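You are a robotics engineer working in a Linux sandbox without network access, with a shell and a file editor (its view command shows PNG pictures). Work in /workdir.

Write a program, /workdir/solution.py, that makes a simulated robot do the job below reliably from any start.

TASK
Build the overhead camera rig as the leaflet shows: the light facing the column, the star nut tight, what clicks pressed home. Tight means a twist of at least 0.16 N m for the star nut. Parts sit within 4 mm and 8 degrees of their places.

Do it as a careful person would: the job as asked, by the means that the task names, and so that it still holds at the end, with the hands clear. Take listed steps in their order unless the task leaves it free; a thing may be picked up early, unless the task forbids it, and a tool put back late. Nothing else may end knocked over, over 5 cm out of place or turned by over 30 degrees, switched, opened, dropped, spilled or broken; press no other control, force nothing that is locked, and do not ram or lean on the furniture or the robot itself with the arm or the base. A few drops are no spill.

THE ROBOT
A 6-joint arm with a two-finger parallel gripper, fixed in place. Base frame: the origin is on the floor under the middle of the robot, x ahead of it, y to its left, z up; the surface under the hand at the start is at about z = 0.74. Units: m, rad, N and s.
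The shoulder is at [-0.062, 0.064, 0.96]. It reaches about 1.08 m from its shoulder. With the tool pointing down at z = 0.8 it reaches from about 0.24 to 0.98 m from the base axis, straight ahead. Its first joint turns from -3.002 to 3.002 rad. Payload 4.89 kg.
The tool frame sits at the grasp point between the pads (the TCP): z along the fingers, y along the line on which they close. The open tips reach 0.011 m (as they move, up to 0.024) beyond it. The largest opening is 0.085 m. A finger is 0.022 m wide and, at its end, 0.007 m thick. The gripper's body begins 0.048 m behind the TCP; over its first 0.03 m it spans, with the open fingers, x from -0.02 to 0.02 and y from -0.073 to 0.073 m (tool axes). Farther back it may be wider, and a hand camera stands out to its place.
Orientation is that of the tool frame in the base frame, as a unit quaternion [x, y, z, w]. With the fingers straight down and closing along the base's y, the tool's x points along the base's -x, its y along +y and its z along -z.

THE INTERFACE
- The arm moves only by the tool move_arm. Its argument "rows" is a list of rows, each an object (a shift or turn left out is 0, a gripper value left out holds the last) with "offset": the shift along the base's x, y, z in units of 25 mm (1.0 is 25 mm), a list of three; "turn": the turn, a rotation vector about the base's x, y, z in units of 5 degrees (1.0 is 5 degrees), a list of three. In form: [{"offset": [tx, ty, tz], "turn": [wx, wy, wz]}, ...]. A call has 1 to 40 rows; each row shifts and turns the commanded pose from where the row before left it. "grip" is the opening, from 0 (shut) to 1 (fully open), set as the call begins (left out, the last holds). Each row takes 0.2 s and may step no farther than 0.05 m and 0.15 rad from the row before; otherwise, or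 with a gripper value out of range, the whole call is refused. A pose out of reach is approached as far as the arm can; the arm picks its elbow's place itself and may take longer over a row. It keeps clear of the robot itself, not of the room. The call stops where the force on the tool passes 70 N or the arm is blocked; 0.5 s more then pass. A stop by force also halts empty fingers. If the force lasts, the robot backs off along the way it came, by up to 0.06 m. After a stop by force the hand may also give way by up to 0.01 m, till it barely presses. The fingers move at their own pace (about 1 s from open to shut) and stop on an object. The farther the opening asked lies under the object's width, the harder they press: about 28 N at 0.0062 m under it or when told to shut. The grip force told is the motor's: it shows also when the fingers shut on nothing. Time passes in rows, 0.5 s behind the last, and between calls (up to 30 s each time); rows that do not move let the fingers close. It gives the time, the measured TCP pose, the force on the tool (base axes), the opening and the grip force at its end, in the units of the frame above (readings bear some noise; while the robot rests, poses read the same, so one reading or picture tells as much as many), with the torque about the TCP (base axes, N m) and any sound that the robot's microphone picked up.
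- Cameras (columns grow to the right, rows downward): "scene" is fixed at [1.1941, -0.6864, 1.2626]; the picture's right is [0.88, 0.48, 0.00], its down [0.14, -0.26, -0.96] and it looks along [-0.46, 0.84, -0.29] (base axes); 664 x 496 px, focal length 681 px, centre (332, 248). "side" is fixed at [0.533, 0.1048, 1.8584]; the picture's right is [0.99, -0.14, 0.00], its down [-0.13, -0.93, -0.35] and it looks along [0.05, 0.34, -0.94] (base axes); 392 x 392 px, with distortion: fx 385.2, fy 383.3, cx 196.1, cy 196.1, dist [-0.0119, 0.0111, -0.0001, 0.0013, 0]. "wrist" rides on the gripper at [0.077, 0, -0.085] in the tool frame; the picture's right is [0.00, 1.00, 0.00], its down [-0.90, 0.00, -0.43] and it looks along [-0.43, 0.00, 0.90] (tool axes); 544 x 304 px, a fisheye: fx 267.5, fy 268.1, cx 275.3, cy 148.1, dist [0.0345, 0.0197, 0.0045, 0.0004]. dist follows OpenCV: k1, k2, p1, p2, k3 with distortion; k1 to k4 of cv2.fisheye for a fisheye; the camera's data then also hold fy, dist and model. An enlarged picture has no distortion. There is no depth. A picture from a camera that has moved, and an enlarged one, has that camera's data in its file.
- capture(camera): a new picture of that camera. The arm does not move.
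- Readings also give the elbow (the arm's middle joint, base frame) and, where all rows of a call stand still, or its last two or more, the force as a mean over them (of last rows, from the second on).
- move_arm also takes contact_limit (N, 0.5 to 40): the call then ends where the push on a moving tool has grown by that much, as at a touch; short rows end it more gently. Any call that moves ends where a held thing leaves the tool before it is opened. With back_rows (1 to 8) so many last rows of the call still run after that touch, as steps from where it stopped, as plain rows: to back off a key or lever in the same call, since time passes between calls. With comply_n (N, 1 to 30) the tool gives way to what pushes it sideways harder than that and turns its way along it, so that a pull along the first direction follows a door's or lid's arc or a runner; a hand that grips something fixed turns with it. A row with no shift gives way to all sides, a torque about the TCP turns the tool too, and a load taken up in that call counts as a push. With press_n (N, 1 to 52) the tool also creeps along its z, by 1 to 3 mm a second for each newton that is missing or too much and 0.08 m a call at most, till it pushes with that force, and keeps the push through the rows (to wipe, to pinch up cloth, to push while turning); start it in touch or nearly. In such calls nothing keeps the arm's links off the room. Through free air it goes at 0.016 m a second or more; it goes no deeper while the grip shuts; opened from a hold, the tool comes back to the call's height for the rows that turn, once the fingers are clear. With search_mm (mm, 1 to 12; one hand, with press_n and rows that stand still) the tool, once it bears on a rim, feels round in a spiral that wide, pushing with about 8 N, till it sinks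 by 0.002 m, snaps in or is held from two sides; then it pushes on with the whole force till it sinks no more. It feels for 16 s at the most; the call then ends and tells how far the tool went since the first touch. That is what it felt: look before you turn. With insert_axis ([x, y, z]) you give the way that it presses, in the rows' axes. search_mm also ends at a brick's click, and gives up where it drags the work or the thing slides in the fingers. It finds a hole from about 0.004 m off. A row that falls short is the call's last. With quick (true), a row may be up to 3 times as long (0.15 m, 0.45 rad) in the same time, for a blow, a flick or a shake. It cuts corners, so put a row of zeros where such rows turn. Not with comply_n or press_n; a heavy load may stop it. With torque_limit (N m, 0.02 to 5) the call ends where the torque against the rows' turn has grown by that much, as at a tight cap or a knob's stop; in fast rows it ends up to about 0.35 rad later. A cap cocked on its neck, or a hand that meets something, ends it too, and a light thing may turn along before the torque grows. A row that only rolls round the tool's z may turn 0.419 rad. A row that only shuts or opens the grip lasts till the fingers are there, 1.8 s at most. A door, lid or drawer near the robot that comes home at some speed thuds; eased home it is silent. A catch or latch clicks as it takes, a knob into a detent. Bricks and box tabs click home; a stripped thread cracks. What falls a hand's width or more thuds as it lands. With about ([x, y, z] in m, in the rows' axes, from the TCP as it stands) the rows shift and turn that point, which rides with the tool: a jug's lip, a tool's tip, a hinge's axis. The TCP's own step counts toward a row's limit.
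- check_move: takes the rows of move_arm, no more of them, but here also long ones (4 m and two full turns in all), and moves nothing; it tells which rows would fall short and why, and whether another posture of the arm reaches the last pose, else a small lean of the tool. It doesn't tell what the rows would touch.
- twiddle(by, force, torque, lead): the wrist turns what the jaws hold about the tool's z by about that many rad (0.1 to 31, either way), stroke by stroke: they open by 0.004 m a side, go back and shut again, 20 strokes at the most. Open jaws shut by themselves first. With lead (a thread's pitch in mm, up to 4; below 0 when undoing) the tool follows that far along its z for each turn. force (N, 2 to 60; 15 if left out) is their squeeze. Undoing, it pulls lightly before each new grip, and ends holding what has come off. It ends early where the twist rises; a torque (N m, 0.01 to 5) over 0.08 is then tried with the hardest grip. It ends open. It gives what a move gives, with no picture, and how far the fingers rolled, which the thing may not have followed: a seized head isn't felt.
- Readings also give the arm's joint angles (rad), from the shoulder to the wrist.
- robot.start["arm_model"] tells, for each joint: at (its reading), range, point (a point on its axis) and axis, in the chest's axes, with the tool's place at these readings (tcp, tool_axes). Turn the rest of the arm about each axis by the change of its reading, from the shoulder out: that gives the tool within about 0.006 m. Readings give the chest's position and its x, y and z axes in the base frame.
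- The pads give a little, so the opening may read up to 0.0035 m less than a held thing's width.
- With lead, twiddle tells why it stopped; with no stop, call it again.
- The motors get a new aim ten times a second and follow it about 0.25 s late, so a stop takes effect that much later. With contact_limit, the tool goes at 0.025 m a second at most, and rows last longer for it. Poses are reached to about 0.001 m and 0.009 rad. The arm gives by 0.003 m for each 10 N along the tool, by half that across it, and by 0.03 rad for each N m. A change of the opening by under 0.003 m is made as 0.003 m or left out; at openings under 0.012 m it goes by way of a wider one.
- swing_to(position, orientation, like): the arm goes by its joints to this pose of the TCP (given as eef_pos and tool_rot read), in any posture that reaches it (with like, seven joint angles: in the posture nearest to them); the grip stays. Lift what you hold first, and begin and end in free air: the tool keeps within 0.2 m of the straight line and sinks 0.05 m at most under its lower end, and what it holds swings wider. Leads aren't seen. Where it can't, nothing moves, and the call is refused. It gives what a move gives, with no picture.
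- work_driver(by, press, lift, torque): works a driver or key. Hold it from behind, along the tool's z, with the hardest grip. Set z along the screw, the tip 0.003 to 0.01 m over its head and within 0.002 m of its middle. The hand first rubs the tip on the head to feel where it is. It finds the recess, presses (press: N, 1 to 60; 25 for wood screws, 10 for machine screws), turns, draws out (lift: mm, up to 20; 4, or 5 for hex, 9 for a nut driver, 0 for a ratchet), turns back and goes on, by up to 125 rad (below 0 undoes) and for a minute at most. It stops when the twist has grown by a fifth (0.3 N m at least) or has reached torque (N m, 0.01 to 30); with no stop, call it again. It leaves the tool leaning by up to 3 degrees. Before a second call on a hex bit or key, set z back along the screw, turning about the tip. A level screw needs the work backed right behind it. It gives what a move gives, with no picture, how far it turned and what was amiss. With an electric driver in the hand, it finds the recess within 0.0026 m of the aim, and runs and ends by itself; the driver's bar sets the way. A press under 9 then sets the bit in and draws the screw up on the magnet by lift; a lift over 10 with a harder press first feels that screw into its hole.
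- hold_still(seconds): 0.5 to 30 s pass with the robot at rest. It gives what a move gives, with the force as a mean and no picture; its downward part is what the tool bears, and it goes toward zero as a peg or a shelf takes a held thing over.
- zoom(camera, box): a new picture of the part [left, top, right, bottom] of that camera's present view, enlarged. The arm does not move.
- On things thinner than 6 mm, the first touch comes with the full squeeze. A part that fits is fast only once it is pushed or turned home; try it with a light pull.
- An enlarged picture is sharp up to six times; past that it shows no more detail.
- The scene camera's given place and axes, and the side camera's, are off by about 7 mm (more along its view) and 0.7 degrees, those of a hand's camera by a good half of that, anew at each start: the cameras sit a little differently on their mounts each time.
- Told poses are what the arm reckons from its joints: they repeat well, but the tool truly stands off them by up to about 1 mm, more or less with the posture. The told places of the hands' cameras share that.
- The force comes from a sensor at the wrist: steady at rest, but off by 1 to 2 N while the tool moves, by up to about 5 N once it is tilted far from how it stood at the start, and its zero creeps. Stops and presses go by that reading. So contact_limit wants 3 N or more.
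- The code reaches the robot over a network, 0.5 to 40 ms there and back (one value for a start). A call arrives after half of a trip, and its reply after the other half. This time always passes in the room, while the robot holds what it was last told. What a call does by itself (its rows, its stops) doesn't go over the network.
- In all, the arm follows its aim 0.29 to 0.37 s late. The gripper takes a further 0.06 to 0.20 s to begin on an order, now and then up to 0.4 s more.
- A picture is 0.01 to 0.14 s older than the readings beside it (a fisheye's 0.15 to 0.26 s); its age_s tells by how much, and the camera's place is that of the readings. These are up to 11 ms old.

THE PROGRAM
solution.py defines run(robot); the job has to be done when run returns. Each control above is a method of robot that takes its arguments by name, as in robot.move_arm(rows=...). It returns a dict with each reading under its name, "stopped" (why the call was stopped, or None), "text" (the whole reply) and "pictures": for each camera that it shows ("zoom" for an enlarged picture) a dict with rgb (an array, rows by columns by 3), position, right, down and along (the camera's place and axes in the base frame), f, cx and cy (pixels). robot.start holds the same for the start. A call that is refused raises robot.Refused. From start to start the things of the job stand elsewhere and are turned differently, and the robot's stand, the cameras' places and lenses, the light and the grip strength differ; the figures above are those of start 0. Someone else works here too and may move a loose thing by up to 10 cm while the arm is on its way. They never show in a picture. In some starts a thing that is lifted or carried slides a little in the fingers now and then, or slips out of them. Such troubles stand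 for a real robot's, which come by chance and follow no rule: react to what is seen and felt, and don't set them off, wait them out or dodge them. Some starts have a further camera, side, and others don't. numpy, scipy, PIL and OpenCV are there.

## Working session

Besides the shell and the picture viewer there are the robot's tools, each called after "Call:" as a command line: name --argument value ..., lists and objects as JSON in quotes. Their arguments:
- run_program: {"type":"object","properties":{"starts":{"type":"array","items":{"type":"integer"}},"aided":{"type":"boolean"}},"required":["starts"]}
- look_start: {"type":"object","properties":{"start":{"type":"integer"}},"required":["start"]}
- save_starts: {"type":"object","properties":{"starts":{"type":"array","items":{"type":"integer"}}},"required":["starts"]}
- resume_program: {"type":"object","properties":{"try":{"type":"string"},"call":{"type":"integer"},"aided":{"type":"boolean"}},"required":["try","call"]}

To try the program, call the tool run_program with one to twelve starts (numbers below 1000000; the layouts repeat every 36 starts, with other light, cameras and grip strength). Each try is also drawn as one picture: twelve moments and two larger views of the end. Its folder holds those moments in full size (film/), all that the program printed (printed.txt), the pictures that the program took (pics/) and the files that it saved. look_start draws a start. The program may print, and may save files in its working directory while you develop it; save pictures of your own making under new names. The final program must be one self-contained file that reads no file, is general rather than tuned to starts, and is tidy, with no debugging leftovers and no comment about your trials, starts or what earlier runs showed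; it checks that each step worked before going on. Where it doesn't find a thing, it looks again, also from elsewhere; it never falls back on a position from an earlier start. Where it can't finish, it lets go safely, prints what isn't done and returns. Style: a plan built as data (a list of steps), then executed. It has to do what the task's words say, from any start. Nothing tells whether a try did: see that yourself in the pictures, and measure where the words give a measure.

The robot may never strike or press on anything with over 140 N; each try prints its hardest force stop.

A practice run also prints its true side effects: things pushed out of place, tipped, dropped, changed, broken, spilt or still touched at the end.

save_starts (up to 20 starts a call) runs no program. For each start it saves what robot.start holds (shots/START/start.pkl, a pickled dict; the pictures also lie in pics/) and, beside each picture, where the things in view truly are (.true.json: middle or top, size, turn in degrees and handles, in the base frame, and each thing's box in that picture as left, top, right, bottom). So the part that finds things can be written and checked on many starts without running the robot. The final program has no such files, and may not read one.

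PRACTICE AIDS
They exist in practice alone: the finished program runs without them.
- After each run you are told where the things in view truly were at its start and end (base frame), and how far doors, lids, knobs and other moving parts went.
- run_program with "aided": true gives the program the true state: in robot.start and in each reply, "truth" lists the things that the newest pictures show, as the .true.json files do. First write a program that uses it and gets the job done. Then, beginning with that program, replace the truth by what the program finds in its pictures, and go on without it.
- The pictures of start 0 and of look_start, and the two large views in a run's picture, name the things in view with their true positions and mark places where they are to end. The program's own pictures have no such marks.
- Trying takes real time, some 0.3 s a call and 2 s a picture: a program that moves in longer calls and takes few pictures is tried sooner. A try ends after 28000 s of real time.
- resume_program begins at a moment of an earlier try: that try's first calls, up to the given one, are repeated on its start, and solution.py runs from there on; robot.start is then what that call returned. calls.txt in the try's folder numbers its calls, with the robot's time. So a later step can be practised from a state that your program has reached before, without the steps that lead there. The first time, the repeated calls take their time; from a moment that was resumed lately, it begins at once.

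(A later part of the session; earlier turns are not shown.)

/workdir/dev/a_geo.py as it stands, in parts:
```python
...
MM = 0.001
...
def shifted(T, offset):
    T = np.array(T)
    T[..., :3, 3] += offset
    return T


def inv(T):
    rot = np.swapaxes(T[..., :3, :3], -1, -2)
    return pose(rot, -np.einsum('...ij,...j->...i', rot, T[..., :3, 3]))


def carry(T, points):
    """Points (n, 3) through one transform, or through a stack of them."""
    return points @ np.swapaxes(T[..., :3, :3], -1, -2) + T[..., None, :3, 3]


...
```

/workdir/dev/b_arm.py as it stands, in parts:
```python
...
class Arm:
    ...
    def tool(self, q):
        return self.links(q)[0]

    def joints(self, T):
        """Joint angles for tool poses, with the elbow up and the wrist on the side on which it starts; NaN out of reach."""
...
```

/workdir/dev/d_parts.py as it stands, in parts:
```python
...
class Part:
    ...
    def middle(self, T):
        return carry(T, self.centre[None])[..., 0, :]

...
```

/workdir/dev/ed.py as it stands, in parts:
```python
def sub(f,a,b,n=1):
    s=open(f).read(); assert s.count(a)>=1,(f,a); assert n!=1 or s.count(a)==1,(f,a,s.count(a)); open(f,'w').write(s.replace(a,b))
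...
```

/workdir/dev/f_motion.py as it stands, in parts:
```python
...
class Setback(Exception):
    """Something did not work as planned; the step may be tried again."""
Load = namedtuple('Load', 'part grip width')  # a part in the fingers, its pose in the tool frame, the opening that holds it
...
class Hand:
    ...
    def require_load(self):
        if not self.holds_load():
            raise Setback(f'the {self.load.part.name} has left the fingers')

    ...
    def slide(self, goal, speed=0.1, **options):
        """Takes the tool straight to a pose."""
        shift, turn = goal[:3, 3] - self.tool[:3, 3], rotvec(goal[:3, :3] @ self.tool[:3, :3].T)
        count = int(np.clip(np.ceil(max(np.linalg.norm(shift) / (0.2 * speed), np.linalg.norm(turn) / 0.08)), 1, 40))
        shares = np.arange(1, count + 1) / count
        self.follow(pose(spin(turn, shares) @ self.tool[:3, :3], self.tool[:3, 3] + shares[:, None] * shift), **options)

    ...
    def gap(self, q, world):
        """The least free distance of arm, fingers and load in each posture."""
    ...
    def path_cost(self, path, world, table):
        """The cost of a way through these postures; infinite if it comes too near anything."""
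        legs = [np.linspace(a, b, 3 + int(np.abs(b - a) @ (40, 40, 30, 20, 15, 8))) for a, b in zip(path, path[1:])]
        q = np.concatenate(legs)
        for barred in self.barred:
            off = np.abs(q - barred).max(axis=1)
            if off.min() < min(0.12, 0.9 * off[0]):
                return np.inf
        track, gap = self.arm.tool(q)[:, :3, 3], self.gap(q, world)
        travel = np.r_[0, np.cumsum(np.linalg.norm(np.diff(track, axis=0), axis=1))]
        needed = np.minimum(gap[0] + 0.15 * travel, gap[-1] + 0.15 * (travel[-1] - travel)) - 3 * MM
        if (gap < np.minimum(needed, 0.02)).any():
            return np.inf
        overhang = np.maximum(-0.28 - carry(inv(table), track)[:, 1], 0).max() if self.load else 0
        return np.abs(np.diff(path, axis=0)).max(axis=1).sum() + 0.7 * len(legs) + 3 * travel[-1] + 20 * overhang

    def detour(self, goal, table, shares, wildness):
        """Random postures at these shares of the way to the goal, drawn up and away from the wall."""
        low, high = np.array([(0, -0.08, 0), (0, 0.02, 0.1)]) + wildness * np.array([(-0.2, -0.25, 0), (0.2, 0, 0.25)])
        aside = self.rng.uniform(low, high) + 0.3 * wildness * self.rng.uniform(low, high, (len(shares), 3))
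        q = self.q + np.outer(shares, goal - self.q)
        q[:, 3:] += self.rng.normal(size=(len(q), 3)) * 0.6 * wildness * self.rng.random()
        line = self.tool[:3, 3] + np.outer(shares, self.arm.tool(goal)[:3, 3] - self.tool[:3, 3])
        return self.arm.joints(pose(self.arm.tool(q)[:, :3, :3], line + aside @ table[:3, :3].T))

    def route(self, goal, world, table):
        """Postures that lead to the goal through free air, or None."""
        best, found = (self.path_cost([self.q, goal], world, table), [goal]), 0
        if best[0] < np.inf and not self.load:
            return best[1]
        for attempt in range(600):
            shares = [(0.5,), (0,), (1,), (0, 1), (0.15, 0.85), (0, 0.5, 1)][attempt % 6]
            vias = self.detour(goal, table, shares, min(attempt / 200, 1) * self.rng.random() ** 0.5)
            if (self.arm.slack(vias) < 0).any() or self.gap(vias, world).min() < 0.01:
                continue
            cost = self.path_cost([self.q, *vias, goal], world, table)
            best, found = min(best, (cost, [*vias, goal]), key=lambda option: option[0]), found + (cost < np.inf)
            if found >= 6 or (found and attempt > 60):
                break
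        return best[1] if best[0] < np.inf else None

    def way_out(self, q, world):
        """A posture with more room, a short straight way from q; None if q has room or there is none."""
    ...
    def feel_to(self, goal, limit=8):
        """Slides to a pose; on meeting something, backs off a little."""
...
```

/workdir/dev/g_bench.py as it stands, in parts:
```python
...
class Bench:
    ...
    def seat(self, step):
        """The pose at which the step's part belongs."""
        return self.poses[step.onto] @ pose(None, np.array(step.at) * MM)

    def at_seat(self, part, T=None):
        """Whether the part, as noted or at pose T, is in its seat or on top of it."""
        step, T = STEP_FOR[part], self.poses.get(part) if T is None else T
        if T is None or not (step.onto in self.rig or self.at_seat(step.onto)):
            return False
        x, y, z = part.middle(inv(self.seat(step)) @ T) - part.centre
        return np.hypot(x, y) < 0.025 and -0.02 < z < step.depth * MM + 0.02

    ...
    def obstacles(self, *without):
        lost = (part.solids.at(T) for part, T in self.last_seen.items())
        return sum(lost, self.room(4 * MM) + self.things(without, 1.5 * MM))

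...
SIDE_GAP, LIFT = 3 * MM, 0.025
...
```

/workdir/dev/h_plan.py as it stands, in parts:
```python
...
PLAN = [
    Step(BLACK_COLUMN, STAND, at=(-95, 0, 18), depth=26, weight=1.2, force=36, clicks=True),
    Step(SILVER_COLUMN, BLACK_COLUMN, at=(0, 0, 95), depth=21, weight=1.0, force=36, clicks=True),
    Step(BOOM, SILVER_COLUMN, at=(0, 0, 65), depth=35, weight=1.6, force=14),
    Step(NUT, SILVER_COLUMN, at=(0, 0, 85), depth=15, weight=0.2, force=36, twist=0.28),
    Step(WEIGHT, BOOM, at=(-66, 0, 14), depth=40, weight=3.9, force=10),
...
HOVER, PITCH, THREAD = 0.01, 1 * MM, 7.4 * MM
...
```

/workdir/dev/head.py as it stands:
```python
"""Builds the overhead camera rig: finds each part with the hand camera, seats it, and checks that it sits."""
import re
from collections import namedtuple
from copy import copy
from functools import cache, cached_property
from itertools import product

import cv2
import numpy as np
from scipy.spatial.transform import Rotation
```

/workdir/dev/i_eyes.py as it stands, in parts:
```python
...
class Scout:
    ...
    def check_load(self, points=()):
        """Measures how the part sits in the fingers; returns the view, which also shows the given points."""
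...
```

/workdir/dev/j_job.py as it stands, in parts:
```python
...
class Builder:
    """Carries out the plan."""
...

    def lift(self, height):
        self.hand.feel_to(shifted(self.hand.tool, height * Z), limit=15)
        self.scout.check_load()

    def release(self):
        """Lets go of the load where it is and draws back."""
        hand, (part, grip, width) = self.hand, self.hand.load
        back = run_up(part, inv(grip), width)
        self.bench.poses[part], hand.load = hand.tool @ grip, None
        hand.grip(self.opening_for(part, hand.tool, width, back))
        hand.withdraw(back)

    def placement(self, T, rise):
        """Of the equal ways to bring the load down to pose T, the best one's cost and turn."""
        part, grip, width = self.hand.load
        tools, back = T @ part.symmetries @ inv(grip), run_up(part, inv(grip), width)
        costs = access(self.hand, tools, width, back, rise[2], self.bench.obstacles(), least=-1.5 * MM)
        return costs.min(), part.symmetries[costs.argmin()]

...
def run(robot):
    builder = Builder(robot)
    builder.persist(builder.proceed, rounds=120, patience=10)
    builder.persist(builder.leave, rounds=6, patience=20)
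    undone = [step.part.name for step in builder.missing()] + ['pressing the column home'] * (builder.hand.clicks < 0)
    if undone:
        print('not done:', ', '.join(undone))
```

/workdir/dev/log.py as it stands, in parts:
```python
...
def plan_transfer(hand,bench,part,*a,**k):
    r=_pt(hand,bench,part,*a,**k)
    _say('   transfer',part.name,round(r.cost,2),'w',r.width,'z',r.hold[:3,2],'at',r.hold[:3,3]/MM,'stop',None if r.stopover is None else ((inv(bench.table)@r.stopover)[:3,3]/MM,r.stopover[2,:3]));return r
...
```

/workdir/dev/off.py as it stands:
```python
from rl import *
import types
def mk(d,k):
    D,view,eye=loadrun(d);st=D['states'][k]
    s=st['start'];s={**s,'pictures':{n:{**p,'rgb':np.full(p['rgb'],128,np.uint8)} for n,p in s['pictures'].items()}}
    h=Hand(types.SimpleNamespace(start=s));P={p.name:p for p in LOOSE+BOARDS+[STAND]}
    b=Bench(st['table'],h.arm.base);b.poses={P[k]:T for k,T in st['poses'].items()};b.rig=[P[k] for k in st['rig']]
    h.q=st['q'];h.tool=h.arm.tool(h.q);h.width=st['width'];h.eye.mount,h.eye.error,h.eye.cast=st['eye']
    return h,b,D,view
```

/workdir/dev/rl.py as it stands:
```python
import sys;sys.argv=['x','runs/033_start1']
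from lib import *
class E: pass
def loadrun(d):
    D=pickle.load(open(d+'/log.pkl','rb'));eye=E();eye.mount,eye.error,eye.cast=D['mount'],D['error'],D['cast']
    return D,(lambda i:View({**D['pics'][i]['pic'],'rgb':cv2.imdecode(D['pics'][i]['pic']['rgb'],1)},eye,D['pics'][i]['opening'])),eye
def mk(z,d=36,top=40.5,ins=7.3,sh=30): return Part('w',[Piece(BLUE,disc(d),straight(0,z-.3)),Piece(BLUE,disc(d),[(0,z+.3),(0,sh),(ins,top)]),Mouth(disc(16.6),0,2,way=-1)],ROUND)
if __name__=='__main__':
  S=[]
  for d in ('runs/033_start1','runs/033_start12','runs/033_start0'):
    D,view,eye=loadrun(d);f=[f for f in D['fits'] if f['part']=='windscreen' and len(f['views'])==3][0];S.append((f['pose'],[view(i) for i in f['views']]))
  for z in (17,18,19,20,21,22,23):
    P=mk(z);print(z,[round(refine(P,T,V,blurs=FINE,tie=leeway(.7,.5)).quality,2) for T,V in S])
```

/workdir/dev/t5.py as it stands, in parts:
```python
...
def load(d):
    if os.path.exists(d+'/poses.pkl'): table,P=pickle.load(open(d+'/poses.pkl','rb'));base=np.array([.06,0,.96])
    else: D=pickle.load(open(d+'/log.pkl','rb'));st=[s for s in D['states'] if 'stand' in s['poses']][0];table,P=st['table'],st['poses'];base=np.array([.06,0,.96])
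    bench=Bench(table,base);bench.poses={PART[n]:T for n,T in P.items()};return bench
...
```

```bash
cd /workdir; cat dev/lib.py | head -40; cat dev/t5.py; cat dev/b_arm.py; cat dev/ed.py; cat dev/mk.sh
```

```text
import os,sys,time,pickle,glob,json
os.environ['OMP_NUM_THREADS']=os.environ['OPENBLAS_NUM_THREADS']='1'
sys.path[:0]=['/workdir','/workdir/dev']
for _f in ['/workdir/dev/head.py']+sorted(glob.glob('/workdir/dev/[a-j]_*.py')): exec(compile(open(_f).read(),_f,'exec'))
np.set_printoptions(precision=2,suppress=True,linewidth=200)
from mont import mont
from PIL import Image
def truth(s):
    d={}
    for f in glob.glob(f'/workdir/shots/{s}/pics/*.true.json')+glob.glob(f'/workdir/shots/{s%36}/pics/*.true.json')+glob.glob(f'/workdir/shots/{s%36+36}/pics/*.true.json'):
        for t in json.load(open(f))['things']: d[t['name']]=t
    return d
def overlay(view,items,gamma=0.8):
    im=(255*(view.rgb/255.)**gamma).astype('u1');im[view.clear==0]//=2
    for i,(part,T) in enumerate(items):
        k,sil=part.seen_edges((inv(T)@view.camera)[:3,3])
        for p,s in zip(view.project(carry(inv(view.camera)@T,part.points[k])),sil):
            if 0<=p[0]<543 and 0<=p[1]<543: im[int(round(p[1])),int(round(p[0]))]=(0,255,0) if s else (0,255,255)
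    return im
NAMES={'slate stand':STAND,'column board':COLUMN_BOARD,'camera board':CAMERA_BOARD,'black column':BLACK_COLUMN,'silver column':SILVER_COLUMN,'red boom':BOOM,'star nut':NUT,'counterweight':WEIGHT,'small camera':CAMERA,'battery pack':BATTERY,'microphone':MICROPHONE,'foam windscreen':WINDSCREEN,'video light':LIGHT}
TRUE_NAME={v:k for k,v in NAMES.items()}
def load_survey(d):
    D=pickle.load(open(d+'/log.pkl','rb'));st=D['start']
    eye=Eye(D['wrist'],pose(Rotation.from_quat(st['tool_rot']).as_matrix(),st['eef_pos']))
    V=[View(l['pic'],eye,l['width']) for l in D['log']];eye.cast=colour_cast([v.rgb for v in V[:D['n']]])
    T={t['name']:t for l in D['log'] for t in l['truth']}
    return eye,V[:D['n']],V[D['n']:],D['table'],T
def true_pose(part,t):
    R=spin(Z,np.radians(t['yaw']));return pose(R,np.array(t['centre'])-R@part.centre)
from lib import *
class H(Hand):
    def __init__(s): s.arm=Arm(pickle.load(open('shots/0/start.pkl','rb')));s.q=np.array([.7,.3,1.6,1.8,1.57,0]);s.rng=np.random.default_rng(0);s.barred=[];s.load=None;s.width=.085
PART={p.name:p for p in LOOSE+BOARDS+[STAND]}
def load(d):
    if os.path.exists(d+'/poses.pkl'): table,P=pickle.load(open(d+'/poses.pkl','rb'));base=np.array([.06,0,.96])
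    else: D=pickle.load(open(d+'/log.pkl','rb'));st=[s for s in D['states'] if 'stand' in s['poses']][0];table,P=st['table'],st['poses'];base=np.array([.06,0,.96])
    bench=Bench(table,base);bench.poses={PART[n]:T for n,T in P.items()};return bench
class Sim(Builder):
    def __init__(s,bench):
        s.hand=H();s.bench=bench;s.out=[];s.setbacks=0;s.chances=dict.fromkeys(LOOSE,3)
    def xy(s,T): return (inv(s.bench.table)@T)[:2,3].round(3)/MM
    def set_aside(s,part,keep_out=Solids()):
        tr=plan_transfer(s.hand,s.bench,part,True,keep_out)
        if tr.cost==np.inf: return False
        s.bench.poses[part]=tr.stopover;s.out.append(f'ASIDE({part.name[:3]} {tr.cost:.1f} {s.xy(tr.stopover)})');return True
    def drag(s,part):
        try: tool,sh=plan_drag(s.hand,s.bench,part);s.out.append(f'DRAG({part.name[:3]} {(s.bench.table[:3,:3].T@sh/MM)[:2].round()} lean{np.degrees(angle_between(tool[:3,2],-Z)):.0f})');s.bench.poses[part]=shifted(s.bench.poses[part],sh);return True
        except TypeError: s.out.append(f'NODRAG({part.name[:3]})')
if __name__=='__main__':
  for d in sys.argv[1:]:
    bench=load(d);table=bench.table;S=Sim(bench);h=S.hand;out=S.out
    t=time.time();out.append(d[14:]);ya=lambda T:np.degrees(np.arctan2(*(inv(table)@T)[1::-1,0])).round()
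    out.append(f'{S.xy(bench.poses[STAND])}{ya(bench.poses[STAND])} awk {awkwardness(h,bench,bench.poses[STAND],(),np.inf):.1f}')
    for k in range(4):
        r=plan_shift(h,bench,0,())
        if not r: break
        sock='col' if holds_of(STAND).poses[r.costs.argmin(),0,3]<0 else 'lig'
        for p in r.blockers: S.set_aside(p,r.swept)
        bench.move(STAND,r.way[-1]);out.append(f'PULL {sock} {S.xy(r.way[-1])}{ya(r.way[-1])} awk {awkwardness(h,bench,bench.poses[STAND],(),np.inf):.1f} {time.time()-t:.0f}s')
    if os.environ.get('ONLY'): print(' '.join(out),f'{time.time()-t:.0f}s',flush=True);continue
    for step in PLAN:
        S.think_ahead()
        out.append(step.part.name[:3])
        for k in range(4):
            tr=plan_transfer(h,bench,step.part);out.append(f'{tr.cost:.1f}')
            if tr.cost==np.inf: S.clear_for(step.part);continue
            if tr.stopover is None: break
            bench.poses[step.part]=tr.stopover;out.append('>')
        bench.poses[step.part]=bench.seat(step);bench.rig.append(step.part)
    print(' '.join(out),f'{time.time()-t:.0f}s',flush=True)
# ---------------------------------------------------------------- the arm

UPPER_ARM, FOREARM, WRIST_SIDE, WRIST_STEP, HAND_LENGTH = 0.425, 0.392, 0.134, 0.100, 0.242
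TOOL_AT_ZERO = np.array([[-1., 0, 0], [0, 0, 1], [0, 1, 0]])
FULL_OPENING, ARM_MARGIN = 0.085, 4 * MM
MAST_SIDE = -1.82  # past this angle of the first joint the upright arm meets the mast on its stand


def tip_reach(opening):
    """How far the finger tips stand beyond the TCP at an opening."""
    return 0.024 - 0.05715 + np.sqrt(0.05715 ** 2 - np.maximum(np.asarray(opening) / 2 - 0.0062, 0) ** 2)


def finger_balls(opening):
    """The fingers and their links as balls (x, y, z, radius) in the tool frame."""
    half, tip = opening / 2 / MM, tip_reach(opening) / MM
    balls = [(x, half + 3.5, tip - z, 3.5) for x in (-8, 0, 8) for z in (3, 9, 16, 24, 32)]
    balls += [(x, half + 9.5, tip - z, 4.5) for x in (-3.5, 3.5) for z in (10, 17, 25, 33)]
    balls += [(x, half + y, tip - z, 8) for x in (-7, 7) for y, z in ((9, 44), (25, 51))]
    knee, hip = np.array([half + 25, tip - 51]), np.array([55 + half * 0.28, -65 - half * 0.55])
    balls += [(x, *(knee + (hip - knee) * t), 9) for x in (-10, 10) for t in (0.35, 0.7, 1)]
    balls += [(x, 13 + (half - 4) * t, -78 + (tip + 34) * t, 8) for x in (-11, 11) for t in (0.4, 0.7)]
    balls = np.array(balls) * MM
    return np.vstack([balls, balls * (1, -1, 1, 1)])


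HAND_BALLS = MM * np.array(
    [(0, y, -66, 17) for y in (-14, 0, 14)] + [(0, y, -87, 22) for y in (-40, -20, 0, 20, 40)]
    + [(0, 0, z, 41) for z in range(-125, -200, -20)] + [(0, 0, z, 52) for z in range(-210, -280, -20)]
    + [(-42, 0, z, 20) for z in (-98, -112)] + [(83, 0, -102, 23), (58, 0, -117, 12)])
OUTER_BALLS = HAND_BALLS[[3, 7, 8, 10, 16, 17, 18]]  # those that may fold onto the forearm


class Arm:
    """Closed-form kinematics of the six joints."""

    def __init__(self, start):
        model = start['arm_model']
        self.base = np.add(start['chest position'], model['point'][0])
        self.low, self.high = np.delete(model['range'], 2, axis=0).T
        self.margin = ARM_MARGIN

    def links(self, q):
        """Tool pose, and the elbow, the two wrist points and the sideways axis."""
        q = np.asarray(q)
        heading, bend = spin(Z, q[..., 0]), q[..., 1] + q[..., 2]
        ahead, side = heading[..., 0], heading[..., 1]
        elbow = self.base + UPPER_ARM * (np.sin(q[..., 1:2]) * ahead + np.cos(q[..., 1:2]) * Z)
        wrist = elbow + FOREARM * (np.sin(bend)[..., None] * ahead + np.cos(bend)[..., None] * Z)
        pitched = heading @ spin(Y, bend - q[..., 3])
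        centre = wrist + WRIST_SIDE * side + WRIST_STEP * pitched[..., 0]
        rot = pitched @ spin(X, -q[..., 4]) @ spin(Y, q[..., 5]) @ TOOL_AT_ZERO
        return pose(rot, centre + HAND_LENGTH * rot[..., 2]), elbow, wrist, centre, side

    def tool(self, q):
        return self.links(q)[0]

    def joints(self, T):
        """Joint angles for tool poses, with the elbow up and the wrist on the side on which it starts; NaN out of reach."""
        w = T[..., :3, 3] - HAND_LENGTH * T[..., :3, 2] - self.base
        radius = np.hypot(w[..., 0], w[..., 1])
        with np.errstate(invalid='ignore'):
            q0 = np.arctan2(w[..., 1], w[..., 0]) - np.arcsin(WRIST_SIDE / radius)
            M = spin(Z, -np.nan_to_num(q0)) @ T[..., :3, :3] @ TOOL_AT_ZERO.T
            q4 = np.arccos(np.clip(M[..., 1, 1], -1, 1))
            pitch = np.arctan2(-M[..., 0, 1], -M[..., 2, 1])
            q5 = np.arctan2(-M[..., 1, 0], M[..., 1, 2])
            out = np.sqrt(radius ** 2 - WRIST_SIDE ** 2) - WRIST_STEP * np.cos(pitch)
            up = w[..., 2] + WRIST_STEP * np.sin(pitch)
            q2 = np.arccos((out ** 2 + up ** 2 - UPPER_ARM ** 2 - FOREARM ** 2) / (2 * UPPER_ARM * FOREARM))
            q1 = np.arctan2(out, up) - np.arctan2(FOREARM * np.sin(q2), UPPER_ARM + FOREARM * np.cos(q2))
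            q3 = (q1 + q2 - pitch - self.low[3] + 0.1) % (2 * np.pi) + self.low[3] - 0.1
        return np.stack([q0, q1, q2, q3, q4, q5], axis=-1)

    def slack(self, q):
        """How far a posture is from joint ends, singular postures and the robot's body (rad); negative if it cannot be used."""
        ends = np.minimum(q - self.low, self.high - q).min(axis=-1) - 0.03
        straight = np.minimum(q[..., 2] - 0.25, np.sin(q[..., 4]) - 0.25)
        body = np.minimum(q[..., 0] - MAST_SIDE + 0.08 * ramp(q[..., 1], 0.1, 0.4), 2.7 - q[..., 2])
        return np.nan_to_num(np.min([ends, straight, body], axis=0), nan=-1)

    def forearm_gap(self, q, points):
        """How far points (..., n, 3) keep from the forearm in each posture."""
        _, elbow, wrist, _, _ = self.links(q)
        along, offsets = (wrist - elbow)[..., None, :], points - elbow[..., None, :]
        share = np.clip((offsets * along).sum(axis=-1) / FOREARM ** 2, 0, 1)
        return np.linalg.norm(offsets - share[..., None] * along, axis=-1) - (0.07 - 0.012 * share)

    def gap(self, q, world):
        """How far the arm and the hand's body keep from the world, and the hand from the forearm, less a margin."""
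        T, elbow, wrist, centre, side = self.links(q)
        corner = wrist + WRIST_SIDE * side
        chain = [(elbow + (wrist - elbow) * t, 0.078 - 0.01 * t) for t in np.linspace(0, 1, 9)]
        chain += [(wrist + side * s, 0.066) for s in (-0.035, 0.035, 0.07)] + [(wrist + side * 0.1, 0.06)]
        chain += [(corner + (centre - corner) * t, 0.055) for t in (-0.3, 0.1, 0.45, 0.75)]
        centres = np.concatenate([np.stack([c for c, _ in chain], axis=-2), carry(T, HAND_BALLS[:, :3])], axis=-2)
        gaps = world.distance(centres, 0.12) - np.r_[[r for _, r in chain], HAND_BALLS[:, 3]]
        own = self.forearm_gap(q, carry(T, OUTER_BALLS[:, :3])) - OUTER_BALLS[:, 3]
        return np.minimum(gaps.min(axis=-1) - self.margin, own.min(axis=-1) - 16 * MM)
def sub(f,a,b,n=1):
    s=open(f).read(); assert s.count(a)>=1,(f,a); assert n!=1 or s.count(a)==1,(f,a,s.count(a)); open(f,'w').write(s.replace(a,b))
def between(f,a,b,new):
    s=open(f).read();i=s.index(a);j=s.index(b,i) if b else len(s);open(f,'w').write(s[:i]+new+s[j:])
A,B,C,D,E,F,G,H,I,J,L=['/workdir/dev/'+x+'.py' for x in('a_geo','b_arm','c_shape','d_parts','e_vision','f_motion','g_bench','h_plan','i_eyes','j_job','log')]
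#!/bin/bash
cd /workdir; python3 - "$@" <<'PY'
import sys,glob,ast
parts=[open(f).read().strip('\n') for f in ['dev/head.py']+sorted(glob.glob('dev/[a-j]_*.py'))]
parts+=['import time,pickle\n'+open(f).read() for f in sys.argv[1:]]
s='\n\n\n'.join(parts)+'\n';ast.parse(s);open('solution.py','w').write(s);print(s.count('\n'),'lines')
PY
```

```bash
cd /workdir; cat > dev/rt.py <<'EOF'
# offline: the track of the load on its way to the seat
import sys;dirs=sys.argv[1:]
from off import *
rows=[]
for d in dirs:
    try: D=pickle.load(open(d+'/log.pkl','rb'))
    except: continue
    seen=set()
    for k,st in list(enumerate(D['states']))[::-1]:
        if 'stand' not in st['poses'] or st['load'] or len(st['rig']) in seen or len(st['rig'])>10: continue
        seen.add(len(st['rig']))
        h,b,_,_=mk(d,k);step=[s for s in PLAN if s.part not in b.rig][0];part=step.part
        if part not in b.poses or b.at_seat(part): continue
        tr=plan_transfer(h,b,part)
        if tr.cost==np.inf or tr.stopover is not None: continue
        T=b.poses.pop(part);h.tool=shifted(T@tr.hold,LIFT*Z);h.q=h.arm.joints(h.tool);h.width=tr.width;h.load=Load(part,inv(tr.hold),tr.width)
        B=Builder.__new__(Builder);B.hand,B.bench=h,b;seat=b.seat(step);rise=(step.depth*MM+HOVER)*Z
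        c,sym=B.placement(seat,rise);goal=h.arm.joints(shifted(seat,rise)@sym@tr.hold);world=b.obstacles()
        o,i=h.way_out(h.q,world),h.way_out(goal,world)
        if o is not None: h.q=o;h.tool=h.arm.tool(o)
        t=time.time();path=h.route(goal if i is None else i,world,b.table);t=time.time()-t
        if path is None: print(d,part.name,'no route');continue
        P=[h.q]+list(path);q=np.concatenate([np.linspace(a,c,3+int(np.abs(c-a).max()*25)) for a,c in zip(P,P[1:])])
        m=carry(inv(b.table),part.middle(h.arm.tool(q)@h.load.grip))/MM
        dur=sum(np.abs(np.diff(P,axis=0)).max(axis=1))/0.6+1.2*len(path)
        rows.append((m[0,1],m[-1,1],m[:,1].min(),(m[:,1]<-250).mean()*dur,(m[:,1]<-300).mean()*dur,m[:,2].max(),dur,t))
        if m[:,1].min()<min(m[0,1],m[-1,1],-240)-15: print(d[5:],part.name,np.round(rows[-1],1))
r=np.array(rows);print(len(r),'mean',r.mean(axis=0).round(2),'beyond -250/-300:',(r[:,2]<-250).mean().round(2),(r[:,2]<-300).mean().round(2))
EOF
cd dev; time python3 - <<'EOF'
import subprocess,glob
print(subprocess.run('cd /workdir; python3 dev/rt.py runs/045_* runs/047_*',shell=True,capture_output=True,text=True))
EOF
```

```text
CompletedProcess(args='cd /workdir; python3 dev/rt.py runs/045_* runs/047_*', returncode=0, stdout='045_start38 camera [-251.5 -145.1 -270.9    1.3    0.   261.     3.9    0.2]\n045_start39 windscreen [ -15.8 -160.7 -272.8    0.8    0.   319.8    6.1    1.2]\n045_start39 battery [-275.5 -159.  -301.8    2.7    0.4  294.3    4.9    0.2]\n045_start39 boom [-237.8 -160.8 -308.2    3.5    0.3  264.6    5.     0.4]\n045_start41 light [-130.4  -99.4 -538.     7.8    7.2  414.3   10.2    4.3]\n045_start41 camera [-226.4 -143.4 -257.4    0.6    0.   258.5    4.7    0.2]\n045_start41 counterweight [-144.4 -317.6 -339.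     1.8    1.5  365.9    4.     0.2]\n045_start43 battery [-141.6 -232.8 -262.6    0.9    0.   295.4    5.7    0.3]\n045_start43 boom [-178.2 -147.3 -255.     0.3    0.   264.1    5.7    0.4]\n045_start44 light [-189.8 -281.4 -345.2    8.9    5.   189.9    9.6    1.4]\n045_start44 windscreen [-186.3 -216.2 -282.6    4.1    0.   395.8    6.4    1. ]\n045_start44 battery [-213.9 -220.5 -329.8    6.6    5.3  317.3    8.     1.2]\n045_start44 boom [-201.6 -213.7 -308.4    6.1    1.3  264.8    7.5    0.3]\n045_start46 microphone [-239.  -152.7 -320.5    4.8    1.   303.1    9.     1.4]\n045_start46 boom [-226.8 -151.3 -297.4    2.5    0.   264.6    5.1    0.3]\n045_start47 light [-286.7 -101.  -346.1    4.4    3.   142.     6.3    0.9]\n045_start50 camera [ -44.9 -203.7 -287.6    1.3    0.   331.8    6.3    4.1]\n045_start50 counterweight [-134.2 -204.4 -429.9    4.6    3.8  355.2    6.1    1.3]\n045_start50 star nut [-265.8 -205.  -307.4    3.5    0.5  341.8    5.4    0.4]\n047_start51 boom [-192.8 -129.2 -265.1    0.8    0.   264.2    5.3    0.3]\n047_start53 light [-237.9 -296.6 -359.3    3.4    2.2  116.8    4.9    0.7]\n047_start53 battery [-206.7 -206.9 -282.     1.4    0.   271.1    4.9    0.3]\n047_start53 boom [-257.  -137.6 -297.4    2.5    0.   266.     5.3    0.4]\n047_start54 windscreen [-123.  -238.2 -259.5    0.5    0.   385.4    4.3    0.3]\n047_start55 boom [-232.5 -134.5 -299.9    2.2    0.   263.8    5.7    0.3]\n047_start73 windscreen [-227.5 -136.  -264.8    1.     0.   331.8    5.1    0.6]\n047_start73 camera [-237.7 -144.1 -267.9    0.5    0.   309.6    5.4    1.5]\n047_start84 boom [-242.4 -134.  -269.5    0.8    0.   260.5    4.     0.3]\n151 mean [-152.34 -160.52 -230.88    0.74    0.21  271.2     5.22    0.5 ] beyond -250/-300: 0.4 0.09\n', stderr='')
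real	2m58.363s
user	2m55.990s
sys	0m1.607s
```

```bash
cd /workdir/dev; python3 - <<'EOF'
from ed import *
sub(F,'''        overhang = np.maximum(-0.28 - carry(inv(table), track)[:, 1], 0).max() if self.load else 0
        return np.abs(np.diff(path, axis=0)).max(axis=1).sum() + 0.7 * len(legs) + 3 * travel[-1] + 20 * overhang
''','''        cost = np.abs(np.diff(path, axis=0)).max(axis=1).sum() + 0.7 * len(legs) + 3 * travel[-1]
        if self.load:  # it is carried low and over the table's middle
            _, across, height = carry(inv(table), self.load.part.middle(tools @ self.load.grip)).T
            cost += np.maximum(-0.21 - across, 0).sum() + 0.05 * height.sum()
        return cost
''')
sub(F,'''        track, gap = self.arm.tool(q)[:, :3, 3], self.gap(q, world)
        travel = np.r_[0, np.cumsum(np.linalg.norm(np.diff(track, axis=0), axis=1))]
''','''        tools, gap = self.arm.tool(q), self.gap(q, world)
        travel = np.r_[0, np.cumsum(np.linalg.norm(np.diff(tools[:, :3, 3], axis=0), axis=1))]
''')
sub(F,"np.array([(0, -0.08, 0), (0, 0.02, 0.1)])","np.array([(0, -0.08, 0), (0, 0.05, 0.1)])")
sub(F,'''            if found >= 6 or (found and attempt > 60):
                break
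''','''            if found and max(found / 6, attempt / 60) >= (2.5 if self.load else 1):
                break
''')
sub(J,'''    def lift(self, height):
        self.hand.feel_to(shifted(self.hand.tool, height * Z), limit=15)
        self.scout.check_load()
''','''    def lift(self, height):
        """Raises the load; if it has slid far down the fingers, puts it back to take it anew."""
        hand, taken = self.hand, self.hand.load
        hand.feel_to(shifted(hand.tool, height * Z), limit=15)
        self.scout.check_load()
        sag = (taken.part.middle(hand.tool @ taken.grip) - taken.part.middle(hand.tool @ hand.load.grip))[2]
        if sag < -5 * MM:  # it cannot have risen: the picture misleads
            hand.load = taken
        elif sag > 8 * MM:
            hand.slide(shifted(hand.tool, (sag - height - 2 * MM) * Z), 0.01, contact_limit=3)
            hand.require_load()
            self.release()
            raise Setback(f'the {taken.part.name} has slid in the fingers')
''')
EOF
cd ..; time python3 dev/rt.py runs/045_* runs/047_*
```

```text
045_start38 microphone [-278.5 -140.  -308.6    3.     0.6  289.8    7.5    1.9]
045_start41 light [-130.4  -99.4 -536.9    7.8    7.2  414.3   10.2    3.9]
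045_start43 light [-178.4 -302.4 -325.2    2.1    1.3  133.4    3.5    0.4]
045_start44 light [-189.8 -281.4 -338.     7.5    2.9  189.9    9.5    3.3]
045_start44 camera [ -56.8 -219.7 -259.4    0.5    0.   363.7    5.3    2.4]
045_start46 microphone [-239.  -152.7 -259.9    0.7    0.   377.3    7.8    3.7]
045_start50 camera [ -44.9 -203.7 -270.5    0.8    0.   331.8    6.4    3.9]
045_start50 counterweight [-134.2 -204.4 -424.5    4.4    3.8  355.2    6.     1.3]
047_start53 light [-237.9 -296.6 -343.7    3.1    1.8  113.9    4.7    1.7]
047_start73 camera [-237.7 -144.1 -266.3    0.5    0.   309.6    5.4    3.3]
047_start73 star nut [-270.4 -126.9 -285.8    1.7    0.   283.9    6.6    0.8]
047_start80 camera [ -56.9 -220.7 -260.3    0.5    0.   363.2    5.3    2.6]
151 mean [-152.34 -160.52 -217.82    0.35    0.12  273.64    5.01    1.06] beyond -250/-300: 0.26 0.05
real	4m23.560s
user	4m20.677s
sys	0m1.648s
```

```bash
cd /workdir; dev/mk.sh dev/log.py; awk 'length>130' dev/[a-j]_*.py | head
```

```text
2541 lines
```

Call:
run_program --starts '[80,74,75,76,77,78,79,81]'

```text
start 80: the program ran to its end; ended at 1443 s after 741 calls; force stops 0; side effects: none; picture: runs/048_start80/film.png
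truly, at the start (base frame, m): slate stand middle [0.431, 0.426, 0.762], turned 140.0 degrees; red boom middle [0.236, 0.645, 0.775], turned -46.0 degrees; counterweight middle [0.217, 0.818, 0.759], turned -45.0 degrees; small camera middle [0.748, 0.338, 0.779], turned 104.0 degrees; black column middle [0.318, 0.791, 0.806], turned -46.0 degrees; silver column middle [0.387, 0.719, 0.798], turned -46.0 degrees; star nut middle [0.47, 0.587, 0.75], turned 85.0 degrees; battery pack middle [0.62, 0.449, 0.751], turned -58.0 degrees; microphone middle [0.701, 0.269, 0.759], turned 68.0 degrees; foam windscreen middle [0.647, 0.257, 0.768], turned -51.0 degrees; video light middle [0.815, 0.248, 0.758], turned 75.0 degrees; camera board middle [0.682, 0.251, 0.748], turned -50.0 degrees; leaflet middle [0.593, 0.573, 1.05], turned -45.0 degrees
truly, at the end (base frame, m): slate stand middle [0.431, 0.426, 0.762], turned 140.0 degrees; red boom middle [0.477, 0.387, 0.945], turned 140.0 degrees; counterweight middle [0.553, 0.324, 0.948], turned -35.0 degrees; small camera middle [0.412, 0.441, 0.937], turned 141.0 degrees; black column middle [0.504, 0.365, 0.816], turned -130.0 degrees; silver column middle [0.504, 0.365, 0.904], turned -130.0 degrees; star nut middle [0.504, 0.365, 0.949], turned 32.0 degrees; battery pack middle [0.411, 0.442, 0.974], turned -39.0 degrees; microphone middle [0.459, 0.402, 0.961], turned -94.0 degrees; foam windscreen middle [0.458, 0.402, 0.992], turned -19.0 degrees; video light middle [0.323, 0.447, 0.801], turned 140.0 degrees; leaflet middle [0.593, 0.573, 1.05], turned -45.0 degrees; column board middle [0.295, 0.7, 0.748], turned -46.0 degrees
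cpu 155

start 74: the program ran to its end; ended at 1655 s after 909 calls; force stops 0; side effects: none; picture: runs/048_start74/film.png
truly, at the start (base frame, m): slate stand middle [0.536, 0.476, 0.762], turned -40.0 degrees; red boom middle [0.197, 0.728, 0.775], turned 151.0 degrees; counterweight middle [0.389, 0.745, 0.762], turned 13.0 degrees; small camera middle [0.631, 0.179, 0.779], turned -34.0 degrees; black column middle [0.338, 0.758, 0.806], turned -45.0 degrees; silver column middle [0.409, 0.687, 0.798], turned -45.0 degrees; star nut middle [0.313, 0.825, 0.758], turned -30.0 degrees; battery pack middle [0.691, 0.255, 0.759], turned -43.0 degrees; microphone middle [0.481, 0.29, 0.751], turned -62.0 degrees; foam windscreen middle [0.823, 0.068, 0.758], turned -97.0 degrees; video light middle [0.861, 0.22, 0.759], turned 44.0 degrees; column board middle [0.317, 0.666, 0.748], turned -45.0 degrees; gas cartridge middle [-0.149, 0.724, 0.774], turned -45.0 degrees; cartridge rest middle [-0.146, 0.727, 0.748], turned -45.0 degrees
truly, at the end (base frame, m): slate stand middle [0.5, 0.453, 0.762], turned -51.0 degrees; red boom middle [0.463, 0.502, 0.945], turned -50.0 degrees; counterweight middle [0.4, 0.578, 0.948], turned 3.0 degrees; small camera middle [0.517, 0.435, 0.937], turned -51.0 degrees; black column middle [0.441, 0.528, 0.816], turned -51.0 degrees; silver column middle [0.441, 0.528, 0.904], turned -51.0 degrees; star nut middle [0.441, 0.527, 0.949], turned -45.0 degrees; battery pack middle [0.518, 0.435, 0.975], turned -51.0 degrees; microphone middle [0.478, 0.483, 0.961], turned -157.0 degrees; foam windscreen middle [0.479, 0.482, 0.992], turned -37.0 degrees; video light middle [0.604, 0.412, 0.801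], turned -51.0 degrees; column board middle [0.317, 0.666, 0.748], turned -45.0 degrees; gas cartridge middle [-0.149, 0.724, 0.774], turned -45.0 degrees
setback: the black column has slid in the fingers
setback: the hand was stopped: stopped in row 6: the held thing left the tool; the commanded pose is now the measured one
setback: the counterweight has left the fingers
cpu 225

start 75: the program ran to its end; ended at 1317 s after 731 calls; force stops 0; side effects: none; picture: runs/048_start75/film.png
truly, at the start (base frame, m): slate stand middle [0.57, 0.489, 0.762], turned -41.0 degrees; red boom middle [0.231, 0.67, 0.775], turned -39.0 degrees; counterweight middle [0.394, 0.634, 0.762], turned -26.0 degrees; small camera middle [0.97, 0.172, 0.762], turned -135.0 degrees; black column middle [0.372, 0.769, 0.806], turned -47.0 degrees; silver column middle [0.44, 0.696, 0.798], turned -47.0 degrees; star nut middle [0.327, 0.792, 0.758], turned 71.0 degrees; battery pack middle [0.516, 0.334, 0.751], turned 129.0 degrees; microphone middle [0.735, 0.173, 0.759], turned 76.0 degrees; foam windscreen middle [0.85, 0.384, 0.76], turned 111.0 degrees; video light middle [0.651, 0.287, 0.758], turned 57.0 degrees; leaflet middle [0.664, 0.574, 1.05], turned -45.0 degrees
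truly, at the end (base frame, m): slate stand middle [0.546, 0.475, 0.762], turned -50.0 degrees; red boom middle [0.505, 0.52, 0.945], turned -52.0 degrees; counterweight middle [0.444, 0.598, 0.948], turned -39.0 degrees; small camera middle [0.558, 0.453, 0.937], turned -51.0 degrees; black column middle [0.485, 0.548, 0.816], turned -51.0 degrees; silver column middle [0.485, 0.547, 0.904], turned -51.0 degrees; star nut middle [0.485, 0.547, 0.949], turned 77.0 degrees; battery pack middle [0.559, 0.452, 0.974], turned 128.0 degrees; microphone middle [0.52, 0.502, 0.961], turned -152.0 degrees; foam windscreen middle [0.521, 0.501, 0.992], turned 122.0 degrees; video light middle [0.649, 0.439, 0.801], turned -50.0 degrees; camera board middle [0.761, 0.246, 0.748], turned -45.0 degrees; lemon oil bottle middle [0.909, -0.128, 0.806], turned -45.0 degrees; chilli oil bottle middle [0.969, -0.068, 0.806], turned -45.0 degrees
cpu 140

start 76: the program ran to its end; ended at 1239 s after 644 calls; force stops 0; side effects: none; picture: runs/048_start76/film.png
truly, at the start (base frame, m): slate stand middle [0.635, 0.394, 0.762], turned -48.0 degrees; red boom middle [0.359, 0.518, 0.775], turned -46.0 degrees; counterweight middle [0.364, 0.674, 0.762], turned 142.0 degrees; small camera middle [0.905, 0.255, 0.771], turned 138.0 degrees; black column middle [0.441, 0.664, 0.806], turned -46.0 degrees; silver column middle [0.51, 0.592, 0.798], turned -46.0 degrees; star nut middle [0.427, 0.563, 0.758], turned -177.0 degrees; battery pack middle [0.656, 0.091, 0.756], turned -173.0 degrees; microphone middle [0.493, 0.328, 0.751], turned 71.0 degrees; foam windscreen middle [0.798, 0.048, 0.768], turned 19.0 degrees; video light middle [0.833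, 0.128, 0.758], turned 125.0 degrees; column board middle [0.417, 0.573, 0.748], turned -46.0 degrees; leaflet middle [0.699, 0.467, 1.05], turned -45.0 degrees
truly, at the end (base frame, m): slate stand middle [0.621, 0.367, 0.762], turned -61.0 degrees; red boom middle [0.591, 0.42, 0.945], turned -60.0 degrees; counterweight middle [0.543, 0.506, 0.948], turned 152.0 degrees; small camera middle [0.634, 0.345, 0.937], turned 120.0 degrees; black column middle [0.575, 0.45, 0.816], turned -60.0 degrees; silver column middle [0.575, 0.45, 0.904], turned -60.0 degrees; star nut middle [0.575, 0.45, 0.949], turned -172.0 degrees; battery pack middle [0.634, 0.344, 0.974], turned -61.0 degrees; microphone middle [0.603, 0.399, 0.961], turned -162.0 degrees; foam windscreen middle [0.604, 0.399, 0.992], turned 60.0 degrees; video light middle [0.715, 0.311, 0.801], turned -61.0 degrees; camera board middle [0.796, 0.14, 0.748], turned -45.0 degrees; leaflet middle [0.699, 0.467, 1.05], turned -45.0 degrees
cpu 127

start 77: the program ran to its end; ended at 1377 s after 725 calls; force stops 0; side effects: none; picture: runs/048_start77/film.png
truly, at the start (base frame, m): slate stand middle [0.583, 0.422, 0.762], turned 51.0 degrees; red boom middle [0.34, 0.555, 0.775], turned -43.0 degrees; counterweight middle [0.355, 0.678, 0.762], turned -1.0 degrees; small camera middle [0.715, 0.199, 0.779], turned 147.0 degrees; black column middle [0.412, 0.706, 0.806], turned -43.0 degrees; silver column middle [0.486, 0.638, 0.798], turned -43.0 degrees; star nut middle [0.514, 0.691, 0.75], turned 15.0 degrees; battery pack middle [0.897, 0.144, 0.759], turned 143.0 degrees; microphone middle [0.8, 0.099, 0.759], turned 174.0 degrees; foam windscreen middle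 [0.719, 0.298, 0.76], turned 25.0 degrees; video light middle [0.916, 0.242, 0.758], turned 165.0 degrees
truly, at the end (base frame, m): slate stand middle [0.606, 0.392, 0.762], turned 64.0 degrees; red boom middle [0.579, 0.337, 0.945], turned 65.0 degrees; counterweight middle [0.537, 0.248, 0.948], turned -100.0 degrees; small camera middle [0.615, 0.415, 0.937], turned -115.0 degrees; black column middle [0.564, 0.306, 0.816], turned -115.0 degrees; silver column middle [0.564, 0.307, 0.904], turned -116.0 degrees; star nut middle [0.564, 0.307, 0.949], turned 13.0 degrees; battery pack middle [0.616, 0.416, 0.974], turned -115.0 degrees; microphone middle [0.589, 0.359, 0.961], turned -33.0 degrees; foam windscreen middle [0.589, 0.36, 0.992], turned 38.0 degrees; video light middle [0.599, 0.501, 0.801], turned 64.0 degrees; leaflet middle [0.734, 0.503, 1.05], turned -45.0 degrees; column board middle [0.395, 0.614, 0.748], turned -43.0 degrees
cpu 169

start 78: the program ran to its end; ended at 1274 s after 705 calls; force stops 0; side effects: none; picture: runs/048_start78/film.png
truly, at the start (base frame, m): slate stand middle [0.598, 0.542, 0.762], turned -48.0 degrees; red boom middle [0.256, 0.735, 0.775], turned -40.0 degrees; counterweight middle [0.316, 0.846, 0.762], turned -156.0 degrees; small camera middle [0.773, 0.278, 0.779], turned -137.0 degrees; black column middle [0.375, 0.803, 0.806], turned -45.0 degrees; silver column middle [0.445, 0.732, 0.798], turned -45.0 degrees; star nut middle [0.472, 0.451, 0.75], turned 109.0 degrees; battery pack middle [0.855, 0.205, 0.759], turned -120.0 degrees; microphone middle [0.911, 0.351, 0.754], turned 46.0 degrees; foam windscreen middle [0.988, 0.292, 0.76], turned -144.0 degrees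; video light middle [0.588, 0.319, 0.75], turned -89.0 degrees; leaflet middle [0.699, 0.609, 1.05], turned -45.0 degrees
truly, at the end (base frame, m): slate stand middle [0.577, 0.529, 0.762], turned -57.0 degrees; red boom middle [0.543, 0.58, 0.945], turned -57.0 degrees; counterweight middle [0.49, 0.663, 0.948], turned -149.0 degrees; small camera middle [0.59, 0.508, 0.937], turned -57.0 degrees; black column middle [0.525, 0.609, 0.816], turned -57.0 degrees; silver column middle [0.525, 0.609, 0.904], turned -56.0 degrees; star nut middle [0.525, 0.608, 0.949], turned 132.0 degrees; battery pack middle [0.59, 0.507, 0.974], turned -57.0 degrees; microphone middle [0.556, 0.56, 0.961], turned -120.0 degrees; foam windscreen middle [0.557, 0.559, 0.992], turned -128.0 degrees; video light middle [0.675, 0.48, 0.8], turned -57.0 degrees; leaflet middle [0.699, 0.609, 1.05], turned -45.0 degrees
cpu 133

start 79: the program ran to its end; ended at 1478 s after 812 calls; force stops 0; side effects: none; picture: runs/048_start79/film.png
truly, at the start (base frame, m): slate stand middle [0.534, 0.553, 0.762], turned -127.0 degrees; red boom middle [0.184, 0.871, 0.772], turned -128.0 degrees; counterweight middle [0.454, 0.693, 0.754], turned -169.0 degrees; small camera middle [0.857, 0.194, 0.762], turned -16.0 degrees; black column middle [0.319, 0.872, 0.806], turned -45.0 degrees; silver column middle [0.39, 0.801, 0.798], turned -45.0 degrees; star nut middle [0.414, 0.865, 0.75], turned 123.0 degrees; battery pack middle [0.735, 0.371, 0.759], turned -39.0 degrees; microphone middle [0.674, 0.309, 0.759], turned -97.0 degrees; foam windscreen middle [0.899, 0.305, 0.76], turned 107.0 degrees; video light middle [0.756, 0.323, 0.758], turned 161.0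 degrees
truly, at the end (base frame, m): slate stand middle [0.504, 0.509, 0.762], turned -135.0 degrees; red boom middle [0.547, 0.553, 0.945], turned -136.0 degrees; counterweight middle [0.617, 0.622, 0.948], turned -104.0 degrees; small camera middle [0.486, 0.493, 0.937], turned 45.0 degrees; black column middle [0.572, 0.576, 0.816], turned -135.0 degrees; silver column middle [0.571, 0.576, 0.904], turned -45.0 degrees; star nut middle [0.571, 0.576, 0.949], turned 52.0 degrees; battery pack middle [0.485, 0.492, 0.975], turned 44.0 degrees; microphone middle [0.53, 0.536, 0.961], turned -49.0 degrees; foam windscreen middle [0.529, 0.535, 0.992], turned 55.0 degrees; video light middle [0.476, 0.403, 0.801], turned -135.0 degrees; column board middle [0.298, 0.78, 0.748], turned -45.0 degrees; leaflet middle [0.628, 0.679, 1.05], turned -45.0 degrees
setback: the windscreen did not find its way in
cpu 179

start 81: the program ran to its end; ended at 1322 s after 702 calls; force stops 0; side effects: none; picture: runs/048_start81/film.png
truly, at the start (base frame, m): slate stand middle [0.677, 0.489, 0.762], turned -51.0 degrees; red boom middle [0.337, 0.605, 0.775], turned -47.0 degrees; counterweight middle [0.356, 0.823, 0.758], turned -78.0 degrees; small camera middle [1.015, 0.239, 0.779], turned 96.0 degrees; black column middle [0.421, 0.75, 0.806], turned -47.0 degrees; silver column middle [0.489, 0.676, 0.798], turned -47.0 degrees; star nut middle [0.486, 0.791, 0.75], turned -44.0 degrees; battery pack middle [0.754, 0.171, 0.757], turned 107.0 degrees; microphone middle [0.932, 0.315, 0.759], turned -14.0 degrees; foam windscreen middle [0.828, 0.13, 0.768], turned -137.0 degrees; video light middle [0.971, 0.144, 0.753], turned -44.0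 degrees
truly, at the end (base frame, m): slate stand middle [0.657, 0.474, 0.762], turned -61.0 degrees; red boom middle [0.627, 0.527, 0.945], turned -59.0 degrees; counterweight middle [0.577, 0.612, 0.948], turned -104.0 degrees; small camera middle [0.671, 0.453, 0.937], turned 122.0 degrees; black column middle [0.61, 0.557, 0.816], turned -149.0 degrees; silver column middle [0.61, 0.557, 0.904], turned -59.0 degrees; star nut middle [0.61, 0.556, 0.949], turned -171.0 degrees; battery pack middle [0.671, 0.452, 0.974], turned 121.0 degrees; microphone middle [0.639, 0.506, 0.961], turned 179.0 degrees; foam windscreen middle [0.64, 0.506, 0.992], turned -112.0 degrees; video light middle [0.752, 0.419, 0.801], turned -60.0 degrees; leaflet middle [0.735, 0.573, 1.05], turned -45.0 degrees; column board middle [0.396, 0.659, 0.748], turned -47.0 degrees
cpu 148
```

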